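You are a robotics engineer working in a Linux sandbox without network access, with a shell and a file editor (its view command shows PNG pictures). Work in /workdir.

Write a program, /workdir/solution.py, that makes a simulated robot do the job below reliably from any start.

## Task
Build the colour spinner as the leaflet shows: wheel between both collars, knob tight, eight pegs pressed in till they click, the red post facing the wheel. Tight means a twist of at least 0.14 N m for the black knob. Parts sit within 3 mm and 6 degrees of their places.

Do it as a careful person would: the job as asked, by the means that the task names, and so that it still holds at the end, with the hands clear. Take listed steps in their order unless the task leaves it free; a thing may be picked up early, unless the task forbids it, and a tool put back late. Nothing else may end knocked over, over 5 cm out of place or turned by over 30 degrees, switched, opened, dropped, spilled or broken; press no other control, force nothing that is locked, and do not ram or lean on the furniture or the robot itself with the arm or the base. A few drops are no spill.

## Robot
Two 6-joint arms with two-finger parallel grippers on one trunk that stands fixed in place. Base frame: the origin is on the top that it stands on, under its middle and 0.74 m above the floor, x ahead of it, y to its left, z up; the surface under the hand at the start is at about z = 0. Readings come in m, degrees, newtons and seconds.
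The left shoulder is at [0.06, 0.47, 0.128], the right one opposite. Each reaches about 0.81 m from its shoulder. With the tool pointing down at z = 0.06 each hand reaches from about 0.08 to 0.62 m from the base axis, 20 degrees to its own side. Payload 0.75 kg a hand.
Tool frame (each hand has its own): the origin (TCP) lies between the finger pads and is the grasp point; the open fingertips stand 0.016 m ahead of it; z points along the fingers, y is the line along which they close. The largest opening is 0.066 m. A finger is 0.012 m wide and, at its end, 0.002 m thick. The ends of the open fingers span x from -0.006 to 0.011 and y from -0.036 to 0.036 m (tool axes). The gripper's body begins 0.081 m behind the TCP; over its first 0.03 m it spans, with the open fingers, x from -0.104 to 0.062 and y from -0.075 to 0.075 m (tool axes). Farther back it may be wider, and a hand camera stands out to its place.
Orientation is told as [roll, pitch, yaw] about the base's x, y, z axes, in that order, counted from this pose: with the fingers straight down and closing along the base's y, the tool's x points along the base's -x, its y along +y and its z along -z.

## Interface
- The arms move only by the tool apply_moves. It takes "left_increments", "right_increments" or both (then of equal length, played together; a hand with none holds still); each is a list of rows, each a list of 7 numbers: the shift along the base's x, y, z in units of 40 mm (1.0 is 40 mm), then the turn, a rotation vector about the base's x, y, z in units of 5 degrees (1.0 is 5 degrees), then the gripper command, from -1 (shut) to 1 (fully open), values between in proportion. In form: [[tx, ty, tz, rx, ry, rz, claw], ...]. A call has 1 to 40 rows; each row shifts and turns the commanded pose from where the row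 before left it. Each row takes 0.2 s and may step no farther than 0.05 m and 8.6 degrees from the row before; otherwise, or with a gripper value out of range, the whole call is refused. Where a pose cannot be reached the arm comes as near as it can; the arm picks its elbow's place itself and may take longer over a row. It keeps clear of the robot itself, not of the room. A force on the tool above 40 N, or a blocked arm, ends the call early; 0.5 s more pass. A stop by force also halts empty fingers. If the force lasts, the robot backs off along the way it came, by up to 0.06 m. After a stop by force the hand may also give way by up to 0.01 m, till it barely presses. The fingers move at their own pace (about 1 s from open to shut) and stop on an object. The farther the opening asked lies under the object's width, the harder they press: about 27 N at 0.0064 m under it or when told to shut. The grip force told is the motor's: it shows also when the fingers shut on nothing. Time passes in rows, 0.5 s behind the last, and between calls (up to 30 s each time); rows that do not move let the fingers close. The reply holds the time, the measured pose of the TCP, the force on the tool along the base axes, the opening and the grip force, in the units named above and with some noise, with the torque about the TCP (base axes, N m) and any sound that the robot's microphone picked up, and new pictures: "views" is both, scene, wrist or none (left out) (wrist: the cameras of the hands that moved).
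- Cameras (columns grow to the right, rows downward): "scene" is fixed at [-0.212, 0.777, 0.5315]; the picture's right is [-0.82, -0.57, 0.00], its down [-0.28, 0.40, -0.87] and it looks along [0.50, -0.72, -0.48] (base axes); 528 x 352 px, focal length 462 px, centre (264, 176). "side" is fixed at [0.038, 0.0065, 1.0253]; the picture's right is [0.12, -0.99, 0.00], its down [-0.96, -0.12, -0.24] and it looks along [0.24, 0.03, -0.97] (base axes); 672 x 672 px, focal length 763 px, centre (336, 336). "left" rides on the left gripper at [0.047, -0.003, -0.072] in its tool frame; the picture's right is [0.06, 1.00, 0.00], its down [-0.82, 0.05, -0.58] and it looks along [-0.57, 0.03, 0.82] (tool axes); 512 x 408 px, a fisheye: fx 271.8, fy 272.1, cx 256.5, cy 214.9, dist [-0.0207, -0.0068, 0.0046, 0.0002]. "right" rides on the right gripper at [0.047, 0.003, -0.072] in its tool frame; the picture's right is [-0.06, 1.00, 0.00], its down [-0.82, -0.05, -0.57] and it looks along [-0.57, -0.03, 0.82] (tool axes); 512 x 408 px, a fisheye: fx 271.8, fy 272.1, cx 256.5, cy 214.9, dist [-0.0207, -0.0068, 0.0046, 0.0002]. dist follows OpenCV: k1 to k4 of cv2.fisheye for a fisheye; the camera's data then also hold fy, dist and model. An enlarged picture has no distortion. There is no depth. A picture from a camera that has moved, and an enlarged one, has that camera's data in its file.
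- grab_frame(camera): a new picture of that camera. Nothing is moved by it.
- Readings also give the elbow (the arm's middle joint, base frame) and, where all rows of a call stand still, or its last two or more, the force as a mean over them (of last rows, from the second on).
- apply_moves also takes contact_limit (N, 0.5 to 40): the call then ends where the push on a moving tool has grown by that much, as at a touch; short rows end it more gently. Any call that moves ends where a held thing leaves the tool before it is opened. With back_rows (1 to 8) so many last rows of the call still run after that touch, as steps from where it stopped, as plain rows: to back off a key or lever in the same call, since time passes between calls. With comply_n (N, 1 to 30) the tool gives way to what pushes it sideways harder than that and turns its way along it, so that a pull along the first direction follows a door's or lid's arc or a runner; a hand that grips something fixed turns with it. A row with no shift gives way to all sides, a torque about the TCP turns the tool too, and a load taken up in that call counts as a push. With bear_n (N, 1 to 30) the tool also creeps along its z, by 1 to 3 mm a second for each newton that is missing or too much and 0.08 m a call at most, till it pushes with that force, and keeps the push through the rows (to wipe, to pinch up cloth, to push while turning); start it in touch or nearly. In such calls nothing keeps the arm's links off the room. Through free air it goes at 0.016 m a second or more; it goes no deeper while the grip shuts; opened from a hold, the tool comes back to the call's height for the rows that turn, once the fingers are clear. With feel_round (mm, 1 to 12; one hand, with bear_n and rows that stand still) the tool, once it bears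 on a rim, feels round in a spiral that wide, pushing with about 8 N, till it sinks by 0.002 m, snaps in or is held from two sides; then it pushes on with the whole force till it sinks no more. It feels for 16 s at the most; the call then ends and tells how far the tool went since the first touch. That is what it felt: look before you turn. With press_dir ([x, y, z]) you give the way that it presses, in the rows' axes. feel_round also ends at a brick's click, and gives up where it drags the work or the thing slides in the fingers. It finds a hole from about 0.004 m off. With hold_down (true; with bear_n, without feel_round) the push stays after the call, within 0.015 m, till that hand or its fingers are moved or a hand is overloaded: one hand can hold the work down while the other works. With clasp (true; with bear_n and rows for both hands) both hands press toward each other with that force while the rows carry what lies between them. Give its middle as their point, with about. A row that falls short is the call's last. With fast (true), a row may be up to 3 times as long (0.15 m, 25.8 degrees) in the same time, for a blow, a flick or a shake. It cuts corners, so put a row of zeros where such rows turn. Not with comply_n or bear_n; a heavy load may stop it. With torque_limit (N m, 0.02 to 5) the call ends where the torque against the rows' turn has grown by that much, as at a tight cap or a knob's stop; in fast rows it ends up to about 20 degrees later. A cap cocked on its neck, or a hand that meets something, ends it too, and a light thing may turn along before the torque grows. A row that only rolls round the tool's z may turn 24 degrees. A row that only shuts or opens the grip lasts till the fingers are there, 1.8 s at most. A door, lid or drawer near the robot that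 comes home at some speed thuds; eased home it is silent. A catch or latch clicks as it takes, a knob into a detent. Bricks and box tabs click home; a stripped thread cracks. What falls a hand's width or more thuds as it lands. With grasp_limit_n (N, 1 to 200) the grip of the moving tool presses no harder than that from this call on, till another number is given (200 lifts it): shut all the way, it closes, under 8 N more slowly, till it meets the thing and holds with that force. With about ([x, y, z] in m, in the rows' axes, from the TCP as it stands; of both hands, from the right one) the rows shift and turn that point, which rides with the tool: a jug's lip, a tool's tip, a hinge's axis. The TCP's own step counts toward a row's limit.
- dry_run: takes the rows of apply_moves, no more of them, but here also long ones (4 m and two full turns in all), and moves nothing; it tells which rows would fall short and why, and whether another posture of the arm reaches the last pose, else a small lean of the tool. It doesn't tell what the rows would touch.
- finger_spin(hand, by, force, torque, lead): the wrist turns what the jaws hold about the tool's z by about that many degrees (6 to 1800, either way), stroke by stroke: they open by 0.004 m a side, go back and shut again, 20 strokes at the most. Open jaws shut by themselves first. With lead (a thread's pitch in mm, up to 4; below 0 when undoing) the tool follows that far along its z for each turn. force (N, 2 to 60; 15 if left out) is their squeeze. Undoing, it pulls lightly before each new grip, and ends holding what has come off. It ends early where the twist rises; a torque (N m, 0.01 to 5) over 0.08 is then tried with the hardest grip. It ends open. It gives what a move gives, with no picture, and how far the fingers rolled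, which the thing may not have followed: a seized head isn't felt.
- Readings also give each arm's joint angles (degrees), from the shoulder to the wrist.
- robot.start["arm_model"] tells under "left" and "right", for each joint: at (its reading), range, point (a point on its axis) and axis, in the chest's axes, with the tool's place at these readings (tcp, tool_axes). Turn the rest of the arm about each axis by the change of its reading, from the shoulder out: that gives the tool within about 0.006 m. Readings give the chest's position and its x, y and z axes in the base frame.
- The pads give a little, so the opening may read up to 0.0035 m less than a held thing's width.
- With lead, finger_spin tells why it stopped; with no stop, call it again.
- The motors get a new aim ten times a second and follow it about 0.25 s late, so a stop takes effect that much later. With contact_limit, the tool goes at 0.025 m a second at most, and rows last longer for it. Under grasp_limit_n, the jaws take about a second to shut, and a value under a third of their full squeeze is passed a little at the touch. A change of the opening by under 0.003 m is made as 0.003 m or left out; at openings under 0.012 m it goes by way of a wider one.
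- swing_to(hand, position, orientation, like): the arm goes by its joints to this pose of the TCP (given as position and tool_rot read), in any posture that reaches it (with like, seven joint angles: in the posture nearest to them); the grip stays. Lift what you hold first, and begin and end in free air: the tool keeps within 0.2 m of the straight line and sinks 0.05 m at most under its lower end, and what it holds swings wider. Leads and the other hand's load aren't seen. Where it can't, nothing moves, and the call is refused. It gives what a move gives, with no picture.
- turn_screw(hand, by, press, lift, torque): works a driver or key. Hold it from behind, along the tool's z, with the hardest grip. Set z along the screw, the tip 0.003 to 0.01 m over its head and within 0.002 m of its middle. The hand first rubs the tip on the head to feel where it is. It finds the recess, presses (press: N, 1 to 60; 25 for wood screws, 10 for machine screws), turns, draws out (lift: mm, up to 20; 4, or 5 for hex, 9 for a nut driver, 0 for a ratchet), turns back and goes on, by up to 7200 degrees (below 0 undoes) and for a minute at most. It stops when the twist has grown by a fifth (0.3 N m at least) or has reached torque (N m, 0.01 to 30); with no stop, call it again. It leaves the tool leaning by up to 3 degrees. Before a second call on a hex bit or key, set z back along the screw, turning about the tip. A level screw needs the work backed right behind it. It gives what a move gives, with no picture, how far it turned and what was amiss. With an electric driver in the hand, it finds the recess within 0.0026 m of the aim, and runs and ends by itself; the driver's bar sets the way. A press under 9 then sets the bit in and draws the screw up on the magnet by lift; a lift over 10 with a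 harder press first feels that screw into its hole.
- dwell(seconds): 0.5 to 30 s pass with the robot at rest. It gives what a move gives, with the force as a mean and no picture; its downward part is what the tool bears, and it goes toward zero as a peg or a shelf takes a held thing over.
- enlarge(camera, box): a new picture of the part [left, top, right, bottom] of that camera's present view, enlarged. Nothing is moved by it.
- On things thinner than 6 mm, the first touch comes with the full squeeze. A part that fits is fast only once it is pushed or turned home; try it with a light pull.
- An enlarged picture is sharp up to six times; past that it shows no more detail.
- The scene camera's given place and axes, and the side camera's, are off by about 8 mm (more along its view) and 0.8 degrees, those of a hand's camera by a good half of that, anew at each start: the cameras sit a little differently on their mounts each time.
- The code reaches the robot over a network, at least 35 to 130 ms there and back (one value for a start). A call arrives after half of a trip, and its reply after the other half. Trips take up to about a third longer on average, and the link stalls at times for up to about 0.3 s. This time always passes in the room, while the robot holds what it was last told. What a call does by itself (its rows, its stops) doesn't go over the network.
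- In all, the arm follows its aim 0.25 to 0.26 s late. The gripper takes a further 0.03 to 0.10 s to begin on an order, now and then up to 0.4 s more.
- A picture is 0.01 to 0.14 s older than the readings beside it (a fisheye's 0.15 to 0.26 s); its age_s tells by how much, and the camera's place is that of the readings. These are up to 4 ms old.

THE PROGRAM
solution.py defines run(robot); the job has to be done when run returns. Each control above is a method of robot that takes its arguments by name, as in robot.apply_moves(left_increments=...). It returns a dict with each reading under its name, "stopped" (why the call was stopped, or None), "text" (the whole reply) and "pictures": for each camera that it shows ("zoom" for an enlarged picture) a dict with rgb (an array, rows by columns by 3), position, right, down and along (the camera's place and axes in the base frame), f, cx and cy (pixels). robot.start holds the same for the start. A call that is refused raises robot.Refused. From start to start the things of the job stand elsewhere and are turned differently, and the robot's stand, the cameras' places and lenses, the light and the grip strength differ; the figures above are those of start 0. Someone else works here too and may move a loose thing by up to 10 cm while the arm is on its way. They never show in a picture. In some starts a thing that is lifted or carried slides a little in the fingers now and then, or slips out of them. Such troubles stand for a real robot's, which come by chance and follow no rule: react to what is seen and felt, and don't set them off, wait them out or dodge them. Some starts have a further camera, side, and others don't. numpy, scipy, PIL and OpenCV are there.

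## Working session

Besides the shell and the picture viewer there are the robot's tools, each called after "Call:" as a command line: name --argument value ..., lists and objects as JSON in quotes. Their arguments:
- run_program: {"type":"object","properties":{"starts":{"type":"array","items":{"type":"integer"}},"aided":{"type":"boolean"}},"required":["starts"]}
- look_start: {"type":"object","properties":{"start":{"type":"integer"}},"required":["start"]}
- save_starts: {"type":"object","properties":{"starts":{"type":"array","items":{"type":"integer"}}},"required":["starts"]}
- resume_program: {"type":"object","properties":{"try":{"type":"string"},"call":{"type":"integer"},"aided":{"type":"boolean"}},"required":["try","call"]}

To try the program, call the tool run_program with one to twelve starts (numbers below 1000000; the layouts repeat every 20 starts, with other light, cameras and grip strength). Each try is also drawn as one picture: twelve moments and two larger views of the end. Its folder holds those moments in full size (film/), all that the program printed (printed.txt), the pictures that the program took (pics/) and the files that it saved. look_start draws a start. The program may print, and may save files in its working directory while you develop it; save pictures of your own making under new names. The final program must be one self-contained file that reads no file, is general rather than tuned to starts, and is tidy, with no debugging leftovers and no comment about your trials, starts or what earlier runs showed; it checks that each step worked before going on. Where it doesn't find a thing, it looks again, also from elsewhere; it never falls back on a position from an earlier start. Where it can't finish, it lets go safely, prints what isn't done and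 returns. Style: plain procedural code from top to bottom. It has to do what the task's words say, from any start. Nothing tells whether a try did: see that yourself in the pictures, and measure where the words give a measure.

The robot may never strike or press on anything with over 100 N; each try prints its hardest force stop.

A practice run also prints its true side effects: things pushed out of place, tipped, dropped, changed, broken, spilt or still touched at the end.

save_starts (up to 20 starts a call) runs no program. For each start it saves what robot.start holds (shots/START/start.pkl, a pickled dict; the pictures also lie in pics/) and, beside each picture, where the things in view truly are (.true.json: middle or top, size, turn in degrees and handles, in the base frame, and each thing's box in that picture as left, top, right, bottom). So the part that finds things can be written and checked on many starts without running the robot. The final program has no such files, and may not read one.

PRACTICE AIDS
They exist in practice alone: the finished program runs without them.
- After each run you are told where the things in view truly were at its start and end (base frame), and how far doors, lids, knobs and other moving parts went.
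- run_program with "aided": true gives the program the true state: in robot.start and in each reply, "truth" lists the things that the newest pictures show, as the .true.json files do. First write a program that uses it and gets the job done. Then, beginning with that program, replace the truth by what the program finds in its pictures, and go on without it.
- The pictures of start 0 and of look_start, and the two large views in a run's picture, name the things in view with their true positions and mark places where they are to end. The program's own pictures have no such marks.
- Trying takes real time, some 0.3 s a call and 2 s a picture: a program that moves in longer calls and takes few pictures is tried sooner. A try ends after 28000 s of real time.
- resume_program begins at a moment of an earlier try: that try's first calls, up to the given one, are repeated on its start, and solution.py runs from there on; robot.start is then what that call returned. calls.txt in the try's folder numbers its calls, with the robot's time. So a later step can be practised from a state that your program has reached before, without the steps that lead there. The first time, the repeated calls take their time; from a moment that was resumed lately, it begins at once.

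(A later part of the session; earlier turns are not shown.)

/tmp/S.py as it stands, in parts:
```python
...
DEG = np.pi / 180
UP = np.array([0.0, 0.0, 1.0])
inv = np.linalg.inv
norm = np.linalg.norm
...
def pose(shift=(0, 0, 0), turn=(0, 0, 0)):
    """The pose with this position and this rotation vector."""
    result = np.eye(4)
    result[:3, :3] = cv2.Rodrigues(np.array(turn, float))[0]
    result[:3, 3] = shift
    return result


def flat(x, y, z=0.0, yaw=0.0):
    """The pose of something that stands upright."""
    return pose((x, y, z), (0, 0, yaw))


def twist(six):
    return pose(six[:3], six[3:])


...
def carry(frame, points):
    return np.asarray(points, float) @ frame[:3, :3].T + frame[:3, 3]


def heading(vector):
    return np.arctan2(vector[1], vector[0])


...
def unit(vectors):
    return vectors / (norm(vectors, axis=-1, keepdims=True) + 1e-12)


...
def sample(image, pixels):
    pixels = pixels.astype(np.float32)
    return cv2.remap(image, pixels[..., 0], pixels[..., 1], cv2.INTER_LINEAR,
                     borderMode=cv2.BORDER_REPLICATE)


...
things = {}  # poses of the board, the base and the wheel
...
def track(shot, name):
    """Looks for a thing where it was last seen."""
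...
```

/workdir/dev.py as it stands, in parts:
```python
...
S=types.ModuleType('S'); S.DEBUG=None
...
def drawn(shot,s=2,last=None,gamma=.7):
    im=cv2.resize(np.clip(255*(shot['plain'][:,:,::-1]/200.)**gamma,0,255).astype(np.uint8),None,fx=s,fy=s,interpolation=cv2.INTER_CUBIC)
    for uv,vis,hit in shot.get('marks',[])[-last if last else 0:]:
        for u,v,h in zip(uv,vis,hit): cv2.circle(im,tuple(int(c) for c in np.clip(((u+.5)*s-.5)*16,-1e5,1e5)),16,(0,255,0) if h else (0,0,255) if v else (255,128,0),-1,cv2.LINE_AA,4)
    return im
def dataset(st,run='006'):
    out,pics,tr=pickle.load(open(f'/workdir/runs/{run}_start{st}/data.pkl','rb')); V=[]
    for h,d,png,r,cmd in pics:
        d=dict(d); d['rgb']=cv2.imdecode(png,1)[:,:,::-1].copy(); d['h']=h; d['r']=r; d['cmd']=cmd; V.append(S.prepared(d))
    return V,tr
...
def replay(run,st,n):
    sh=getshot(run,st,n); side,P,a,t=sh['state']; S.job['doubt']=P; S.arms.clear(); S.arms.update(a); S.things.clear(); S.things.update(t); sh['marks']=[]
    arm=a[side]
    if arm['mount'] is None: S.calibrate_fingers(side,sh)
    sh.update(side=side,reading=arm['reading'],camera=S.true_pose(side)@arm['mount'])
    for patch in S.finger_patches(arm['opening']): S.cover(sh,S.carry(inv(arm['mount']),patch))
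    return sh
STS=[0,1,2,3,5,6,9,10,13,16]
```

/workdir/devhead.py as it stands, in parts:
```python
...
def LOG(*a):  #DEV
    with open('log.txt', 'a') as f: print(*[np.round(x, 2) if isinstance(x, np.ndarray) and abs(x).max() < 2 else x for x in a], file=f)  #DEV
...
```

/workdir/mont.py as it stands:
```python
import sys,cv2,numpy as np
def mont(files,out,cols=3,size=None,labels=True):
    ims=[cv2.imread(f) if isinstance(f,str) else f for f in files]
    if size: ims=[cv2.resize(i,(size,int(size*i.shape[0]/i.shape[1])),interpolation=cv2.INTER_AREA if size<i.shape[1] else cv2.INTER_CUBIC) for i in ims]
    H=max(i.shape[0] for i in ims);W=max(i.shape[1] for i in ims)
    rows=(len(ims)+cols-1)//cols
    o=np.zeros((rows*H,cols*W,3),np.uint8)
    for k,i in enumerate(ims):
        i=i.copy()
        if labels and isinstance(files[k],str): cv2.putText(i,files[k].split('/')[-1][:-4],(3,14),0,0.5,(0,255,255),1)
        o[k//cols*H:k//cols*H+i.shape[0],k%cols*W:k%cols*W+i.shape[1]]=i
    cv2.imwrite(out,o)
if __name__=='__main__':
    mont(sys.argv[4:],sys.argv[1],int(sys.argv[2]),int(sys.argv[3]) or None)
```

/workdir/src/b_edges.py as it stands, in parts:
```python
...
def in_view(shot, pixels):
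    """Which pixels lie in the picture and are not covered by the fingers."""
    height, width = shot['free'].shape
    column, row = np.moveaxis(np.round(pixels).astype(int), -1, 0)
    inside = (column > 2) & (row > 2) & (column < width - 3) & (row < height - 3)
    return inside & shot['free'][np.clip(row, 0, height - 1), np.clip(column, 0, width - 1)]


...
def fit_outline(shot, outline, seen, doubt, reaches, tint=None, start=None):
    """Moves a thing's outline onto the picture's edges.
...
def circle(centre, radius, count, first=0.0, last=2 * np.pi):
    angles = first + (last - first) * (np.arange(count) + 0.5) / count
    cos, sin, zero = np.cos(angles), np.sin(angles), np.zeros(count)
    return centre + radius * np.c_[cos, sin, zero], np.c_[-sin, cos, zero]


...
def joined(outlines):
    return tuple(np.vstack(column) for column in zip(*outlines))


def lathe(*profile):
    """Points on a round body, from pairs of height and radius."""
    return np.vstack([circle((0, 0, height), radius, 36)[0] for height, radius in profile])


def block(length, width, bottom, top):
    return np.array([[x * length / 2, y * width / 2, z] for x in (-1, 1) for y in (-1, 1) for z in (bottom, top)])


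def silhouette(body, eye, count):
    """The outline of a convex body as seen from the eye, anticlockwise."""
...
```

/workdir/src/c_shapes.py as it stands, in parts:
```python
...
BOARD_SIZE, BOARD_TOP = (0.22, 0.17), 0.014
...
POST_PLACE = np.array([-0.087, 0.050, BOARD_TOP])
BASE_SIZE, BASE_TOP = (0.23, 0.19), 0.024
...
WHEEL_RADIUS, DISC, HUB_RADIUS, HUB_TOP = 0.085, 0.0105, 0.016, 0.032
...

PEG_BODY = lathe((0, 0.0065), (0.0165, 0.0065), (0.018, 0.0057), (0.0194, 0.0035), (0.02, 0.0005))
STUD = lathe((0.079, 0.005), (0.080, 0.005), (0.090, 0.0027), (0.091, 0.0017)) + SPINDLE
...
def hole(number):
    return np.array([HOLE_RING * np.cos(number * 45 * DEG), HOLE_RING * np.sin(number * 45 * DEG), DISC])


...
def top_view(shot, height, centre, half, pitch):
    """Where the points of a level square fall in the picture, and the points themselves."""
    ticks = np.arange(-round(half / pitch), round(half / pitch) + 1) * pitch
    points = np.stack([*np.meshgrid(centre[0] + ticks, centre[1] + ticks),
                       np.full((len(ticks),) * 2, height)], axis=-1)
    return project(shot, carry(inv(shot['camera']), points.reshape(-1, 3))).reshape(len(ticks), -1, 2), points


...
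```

View /workdir/v/a.png

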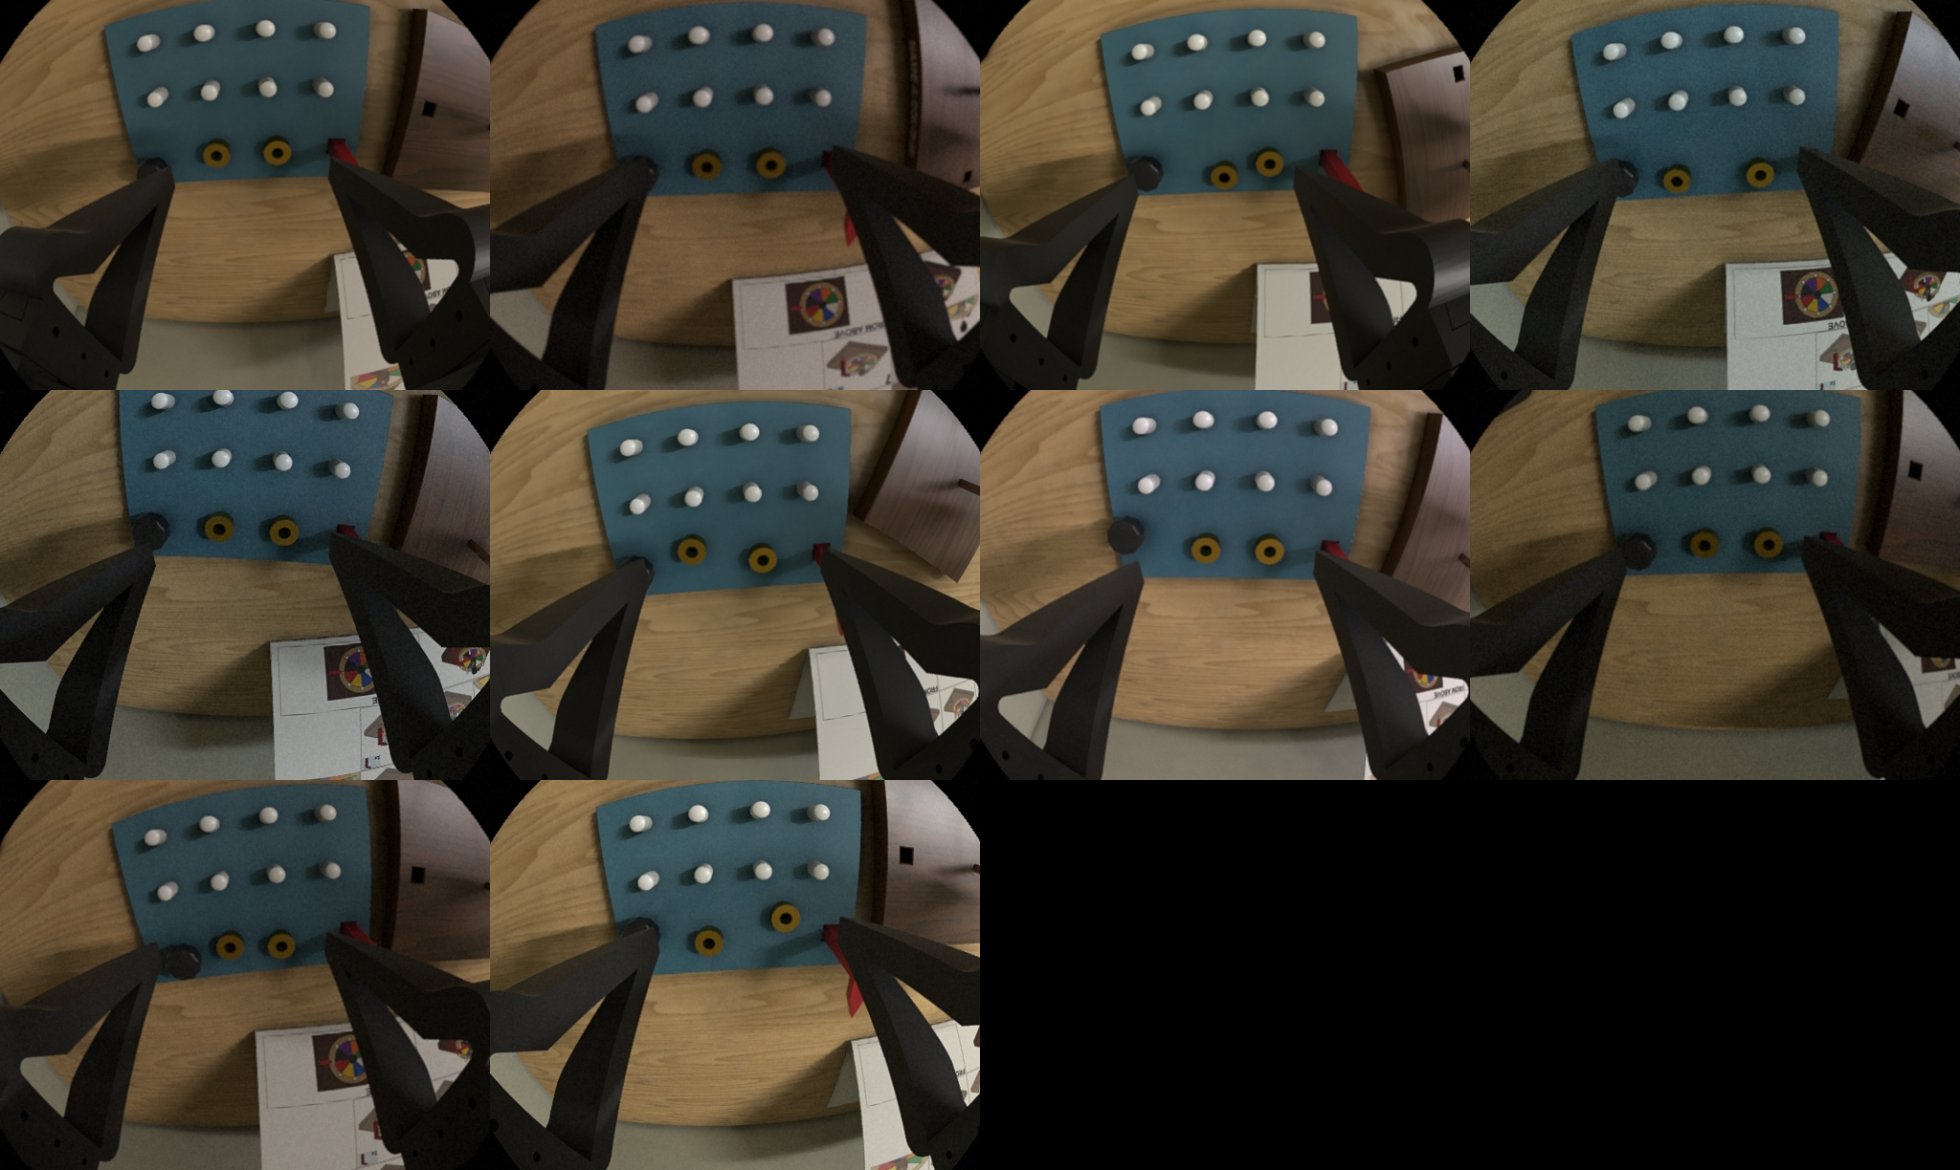

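```bash
cd /workdir && cat > t17.py <<'EOF'
from dev import *
P={0:dict(collar=(217,146),knob=(150,167),peg=(268,87),post=(342,150),board=(240,60),wood=(60,100),base=(450,60)),
1:dict(collar=(771,156),knob=(650,175),peg=(764,95),post=(850,228),board=(740,65),wood=(550,100),base=(945,60)),
2:dict(collar=(1269,155),knob=(1146,174),peg=(1260,97),post=(1345,180),board=(1230,70),wood=(1050,100),base=(1430,130)),
3:dict(collar=(1760,166),knob=(1628,178),peg=(1738,96),post=(1800,160),board=(1700,70),wood=(1520,100),base=(1930,80)),
5:dict(collar=(219,519),knob=(150,528),peg=(285,462),post=(345,531),board=(250,430),wood=(60,480),base=(450,460)),
6:dict(collar=(692,541),knob=(640,570),peg=(753,493),post=(821,552),board=(720,465),wood=(540,480),base=(930,520)),
9:dict(collar=(1206,541),knob=(1125,537),peg=(1266,482),post=(1330,550),board=(1235,450),wood=(1040,480),base=(1440,520)),
10:dict(collar=(1704,536),knob=(1640,551),peg=(1760,475),post=(1828,538),board=(1730,445),wood=(1530,480),base=(1930,520)),
13:dict(collar=(230,937),knob=(183,963),peg=(277,874),post=(352,932),board=(245,845),wood=(60,880),base=(450,920)),
16:dict(collar=(786,909),knob=(640,928),peg=(763,871),post=(855,995),board=(730,840),wood=(550,880),base=(930,900))}
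for k,st in enumerate(STS):
    V,tr=dataset(st)
    R=[v for v in V if v['h']=='right']; v=R[1]; o=np.array([k%4*490,k//4*390])
    ref=np.median(R[0]['tints'][20:200,100:400].reshape(-1,3),0)
    t={n:sample(v['tints'],((np.array(p)-o)*512/490)[None,None])[0,0] for n,p in P[st].items()}
    print(st,'wood',t['wood'],*[f'{n} {t[n]-t["wood"]}' for n in t if n!='wood'])
EOF
python3 t17.py
```

```text
0 wood [-0.63 -0.18  4.95] collar [-0.98 -0.87 -0.48] knob [ 0.49  0.11 -1.3 ] peg [0.5  0.14 0.44] post [-0.68  1.59 -1.68] board [ 1.04 -0.09 -0.31] base [ 0.46  0.24 -0.11]
1 wood [-0.66 -0.16  4.88] collar [-1.   -0.86 -0.45] knob [ 0.51  0.21 -1.2 ] peg [0.56 0.18 0.51] post [-0.58  1.39 -1.02] board [ 1.08 -0.06 -0.23] base [0.56 0.26 0.36]
2 wood [-0.63 -0.22  4.87] collar [-0.97 -0.83 -0.46] knob [ 0.51  0.12 -1.21] peg [0.53 0.15 0.46] post [-0.72  1.41 -1.52] board [ 1.06 -0.08 -0.22] base [ 0.12  0.17 -0.96]
3 wood [-0.46 -0.23  4.89] collar [-1.13 -0.91 -0.38] knob [ 0.51  0.09 -1.12] peg [0.48 0.14 0.47] post [ 0.37 -0.04 -1.45] board [ 1.01 -0.06 -0.22] base [0.46 0.24 0.02]
5 wood [-0.51 -0.17  4.81] collar [-0.98 -0.82 -0.53] knob [ 0.5   0.18 -1.3 ] peg [0.55 0.16 0.59] post [-0.26  1.31 -1.68] board [ 1.08 -0.12 -0.17] base [ 0.49  0.22 -0.05]
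6 wood [-0.55 -0.18  4.99] collar [-0.97 -0.83 -0.64] knob [ 0.43  0.13 -1.19] peg [0.49 0.13 0.34] post [-0.37  1.01 -1.74] board [ 1.03 -0.09 -0.36] base [ 0.07  0.15 -0.9 ]
9 wood [-0.54 -0.11  4.91] collar [-0.95 -0.8  -0.4 ] knob [ 0.43  0.08 -1.19] peg [0.49 0.12 0.4 ] post [-0.44  1.3  -1.54] board [ 1.01 -0.08 -0.29] base [ 0.17  0.16 -0.67]
10 wood [-0.66 -0.24  4.84] collar [-1.02 -0.91 -0.54] knob [ 0.5   0.09 -1.28] peg [0.57 0.16 0.5 ] post [-0.31  1.45 -1.7 ] board [ 1.12 -0.07 -0.21] base [ 0.26  0.25 -0.64]
13 wood [-0.61 -0.16  5.  ] collar [-1.07 -0.98 -0.62] knob [ 0.46  0.12 -1.32] peg [0.51 0.13 0.38] post [-0.54  1.55 -1.83] board [ 1.04 -0.12 -0.36] base [ 0.13  0.21 -0.86]
16 wood [-0.6  -0.2   4.92] collar [-0.88 -0.78 -0.38] knob [ 0.48  0.12 -1.25] peg [0.51 0.15 0.44] post [-0.61  1.31 -1.01] board [ 1.04 -0.07 -0.24] base [ 0.19  0.17 -0.87]
```

```bash
cd /workdir && python3 - <<'EOF'
import re
p='src/b_edges.py'; s=open(p).read()
s=s.replace('''def lathe(*profile):
    """Points on a round body, from pairs of height and radius."""
    return np.vstack([circle((0, 0, height), radius, 36)[0] for height, radius in profile])
''','''def lathe(*profile, sides=36):
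    """Points on a round body, from pairs of height and radius."""
    return np.vstack([circle((0, 0, height), radius, sides)[0] for height, radius in profile])
''')
s=s.rstrip('\n')+'''


def silhouettes(bodies, eye, count):
    """The outline of several convex bodies together."""
    outlines, kept = [silhouette(body, eye, count) for body in bodies], []
    for points, tangents in outlines:
        outside = np.ones(count, bool)
        for rim, way in outlines:
            if rim is not points:
                outside &= ((points - eye) @ unit(np.cross(rim - eye, way)).T).max(1) > 0.0003
        kept.append((points[outside], tangents[outside]))
    return joined(kept)
'''
open(p,'w').write(s)
p='src/c_shapes.py'; s=open(p).read()
s=s.replace("PEG_BODY = lathe((0, 0.0065), (0.0165, 0.0065), (0.018, 0.0057), (0.0194, 0.0035), (0.02, 0.0005))","PEG_BODY = lathe((0, 0.0065), (0.0175, 0.0065), (0.0188, 0.0056), (0.0196, 0.0035), (0.02, 0.0005))")
open(p,'w').write(s)
EOF
cat > src/f_parts.py <<'EOF'


# ---------------------------------------------------------------- the small parts

POINTER = np.array([[x, y, z] for z in (0.0645, 0.072)
                    for x, y in ((0, -0.007), (0, 0.007), (0.022, -0.007), (0.022, 0.007), (0.042, 0))])

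# bodies: convex pieces; rings: round edges seen from above, as height and radius; grip: where the
# fingertips go; colour: the range of its tints; tint: how it stands out; face: the height of what
# shows in that colour; area: of that from above.
PARTS = {
    'collar': dict(bodies=[lathe((0, 0.012), (0.012, 0.012))], rings=[(0.012, 0.0054), (0.012, 0.012)],
                   width=0.024, grip=(0, 0, 0.0065), colour=[(-3, -3, 3), (-1.1, -0.62, 7)],
                   tint=np.array([-0.6, -0.6, 0]), face=0.012, area=3.6e-4),
    'knob': dict(bodies=[lathe((0, 0.009), (0.013, 0.009)),
                         lathe((0.0125, 0.016), (0.025, 0.016), (0.027, 0.008), sides=10)], rings=[],
                 width=0.031, grip=(-0.004, 0, 0.005), colour=[(-0.35, -0.2, 0), (0.2, 0.2, 4.1)],
                 tint=-UP, face=0.021, area=8e-4),
    'peg': dict(bodies=[PEG_BODY, lathe((0, 0.0033), (-0.0062, 0.0033), (-0.008, 0.0021))], rings=[],
                width=0.013, grip=(0, 0, 0.009), colour=[(-0.3, -0.16, 4.7), (0.2, 0.2, 7)],
                tint=UP, face=0.015, area=1.8e-4),
    'post': dict(bodies=[block(0.014, 0.014, -0.01, 0.072), POINTER], rings=[],
                 width=0.014, grip=(0, 0, 0.05), colour=[(-3, 0.55, 0), (0.2, 4, 7)],
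                 tint=np.array([0, 0.8, 0]), face=0.05, area=9e-4),
    'wheel': dict(bodies=[lathe((0, WHEEL_RADIUS), (DISC, WHEEL_RADIUS))],
                  width=0.032, grip=(-0.002, 0, DISC + 0.005)),
}


def part_outline(kind, sunk=-1.0):
    """A part's outline; what lies below the height `sunk` is hidden in a hole."""
    if kind == 'wheel':
        return wheel_details
    bodies = [np.maximum(body, [-1, -1, sunk]) for body in PARTS[kind]['bodies'] if body[:, 2].max() > sunk]
    rings = [circle(height * UP, radius, 16) for height, radius in PARTS[kind]['rings']]
    return lambda eye: joined([silhouettes(bodies, eye, 48)] + rings)


def relief(points, margin=0.0):
    """The height of the table, the board, the base or the wheel under these points."""
    heights = np.zeros(np.shape(points)[:-1])
    for name, size, top in (('board', BOARD_SIZE, BOARD_TOP), ('base', BASE_SIZE, BASE_TOP)):
        inside = (abs(carry(inv(things[name]), points)[..., :2]) < np.array(size) / 2 + margin).all(-1)
        heights = np.where(inside, things[name][2, 3] + top, heights)
    inside = norm((points - things['wheel'][:3, 3])[..., :2], axis=-1) < WHEEL_RADIUS + margin
    return np.where(inside, things['wheel'][2, 3] + DISC, heights)


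def fit_standing(shot, kind, guess, doubt):
    """Fits an upright part within about `doubt` of a pose. Returns its pose and how well it fits."""
    seen = inv(shot['camera']) @ guess
    reach = 1.5 * doubt * shot['f'] / norm(seen[:3, 3])
    turn = {'knob': 15 * DEG, 'post': 5 * DEG}.get(kind, 0.001)
    spread = np.diag([doubt, doubt, 0.0007, 0.5 * DEG, 0.5 * DEG, turn])**2
    outline = part_outline(kind, sunk=0)
    start = fit_outline(shot, outline, seen, spread, [size for size in (20, 14, 9) if size < reach] + [5],
                        PARTS[kind]['tint'])[0]
    shift, _, share, hits = fit_outline(shot, outline, seen, spread, (3, 2, 2), None, start)
    found = guess @ twist(shift)
    return flat(*found[:3, 3], heading(found[:, 0])), share * (hits > 20)


def blobs(shot, kind, centre, half):
    """The places near a point where the picture shows a patch of this part's colour and size."""
    shape, eye = PARTS[kind], shot['camera'][:3, 3]
    pixels, points = top_view(shot, BOARD_TOP + shape['face'], centre, half, 0.001)
    mask = cv2.inRange(sample(shot['tints'], pixels), *shape['colour']) * in_view(shot, pixels)
    count, labels, stats, _ = cv2.connectedComponentsWithStats(cv2.morphologyEx(mask, cv2.MORPH_OPEN, np.ones((3, 3))))
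    places = []
    for k in range(1, count):
        if 0.25 < stats[k, cv2.CC_STAT_AREA] * 1e-6 / shape['area'] < 4:
            ray = points[labels == k].mean(0) - eye
            floor = relief(eye + ray)
            places.append(eye + ray * (floor + shape['face'] - eye[2]) / ray[2] - shape['face'] * UP)
    return places


def spot(shot, kind, centre, half):
    """The poses of all upright parts of this kind that the picture shows near a point."""
    if kind == 'post':
        guesses = [things['board'] @ flat(*place, k * 90 * DEG) for k in range(4)
                   for place in (POST_PLACE, POST_PLACE * [-1, -1, 1])]
    else:
        guesses = [flat(*place, yaw) for place in blobs(shot, kind, centre, half)
                   for yaw in ((0, 18 * DEG) if kind == 'knob' else (0,))]
    found = []
    for frame, share in sorted((fit_standing(shot, kind, guess, 0.005) for guess in guesses), key=lambda fit: -fit[1]):
        if share > 0.6 and all(norm((frame - other)[:3, 3]) > 0.01 for other in found):
            LOG('   spot', kind, frame[:3, 3] * 1000, '%.0f %.2f' % (heading(frame[:, 0]) / DEG, share))  #DEV
            found.append(frame)
    return found
EOF
cat > t18.py <<'EOF'
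from dev import *
I=[]
for run,st,n in ((8,0,2),(8,0,3),(9,9,2),(9,9,3),(8,0,11),(8,0,12)):
    sh=replay(run,st,n); track(sh,'board'); sh['marks']=[]
    for k in ('base','wheel'): S.things.setdefault(k,flat(5,5))
    for kind in ('collar','knob','peg','post'):
        F=spot(sh,kind,S.things['board'][:3,3],0.15)
        sh.setdefault('m2',[])
        for f in F:
            fit_standing(sh,kind,f,0.001); sh['m2'].append(sh['marks'][-1])
    sh['marks']=sh['m2']; I.append(drawn(sh,2))
mont(I,'v/a.png',3,660)
EOF
python3 t18.py | cut -c1-70 | grep -v peg
```

```text
see board 0.95 191 [ 1.27  5.06 -0.31] [-1.22 -1.01 -0.54] at [ 292.08
   spot collar [ 343.74 -155.69   13.92] 0 0.95
   spot collar [ 341.74 -101.28   14.02] -0 0.95
   spot knob [ 357.87 -217.24   13.8 ] -6 0.93
   spot post [338.53 -44.3   13.91] 3 0.72
see board 0.93 182 [-1.07  2.4   1.22] [ 0.33  0.39 -0.24] at [ 291.64
   spot collar [ 341.59 -102.98   13.95] -0 0.95
   spot collar [ 343.06 -157.33   13.91] -0 0.90
   spot knob [ 356.33 -219.05   13.7 ] -6 0.98
   spot post [340.08 -45.4   13.68] 1 0.88
see board 0.94 168 [-0.34 -0.96 -0.51] [-0.33  0.56 -0.17] at [ 287.02
   spot collar [ 337.5  -157.97   13.61] 0 0.95
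   spot collar [ 337.33 -103.62   13.73] 0 0.94
   spot knob [ 318.21 -224.64   13.48] 6 0.93
   spot post [336.13 -46.41  13.72] 1 0.62
see board 0.97 168 [1.21 1.3  0.09] [ 0.22 -0.18 -0.12] at [ 286.78 -1
   spot collar [ 337.3  -104.5    13.92] -0 0.93
   spot collar [ 337.17 -158.67   13.88] -0 0.91
   spot post [337.07 -47.07  13.83] -0 0.76
see board 0.88 89 [-0.13  0.74  0.07] [-0.04  0.02 -0.14] at [ 294.28 
   spot collar [ 344.56 -104.95   13.56] 0 0.96
   spot collar [ 345.07 -159.03   13.64] -0 0.89
   spot post [342.23 -49.59  13.9 ] 1 0.95
lost board 0.7843137254901961 40
   spot collar [ 345.22 -158.92   13.6 ] -0 0.94
   spot collar [ 344.52 -104.83   13.74] -0 0.93
   spot post [342.54 -49.17  13.72] 1 0.96
```

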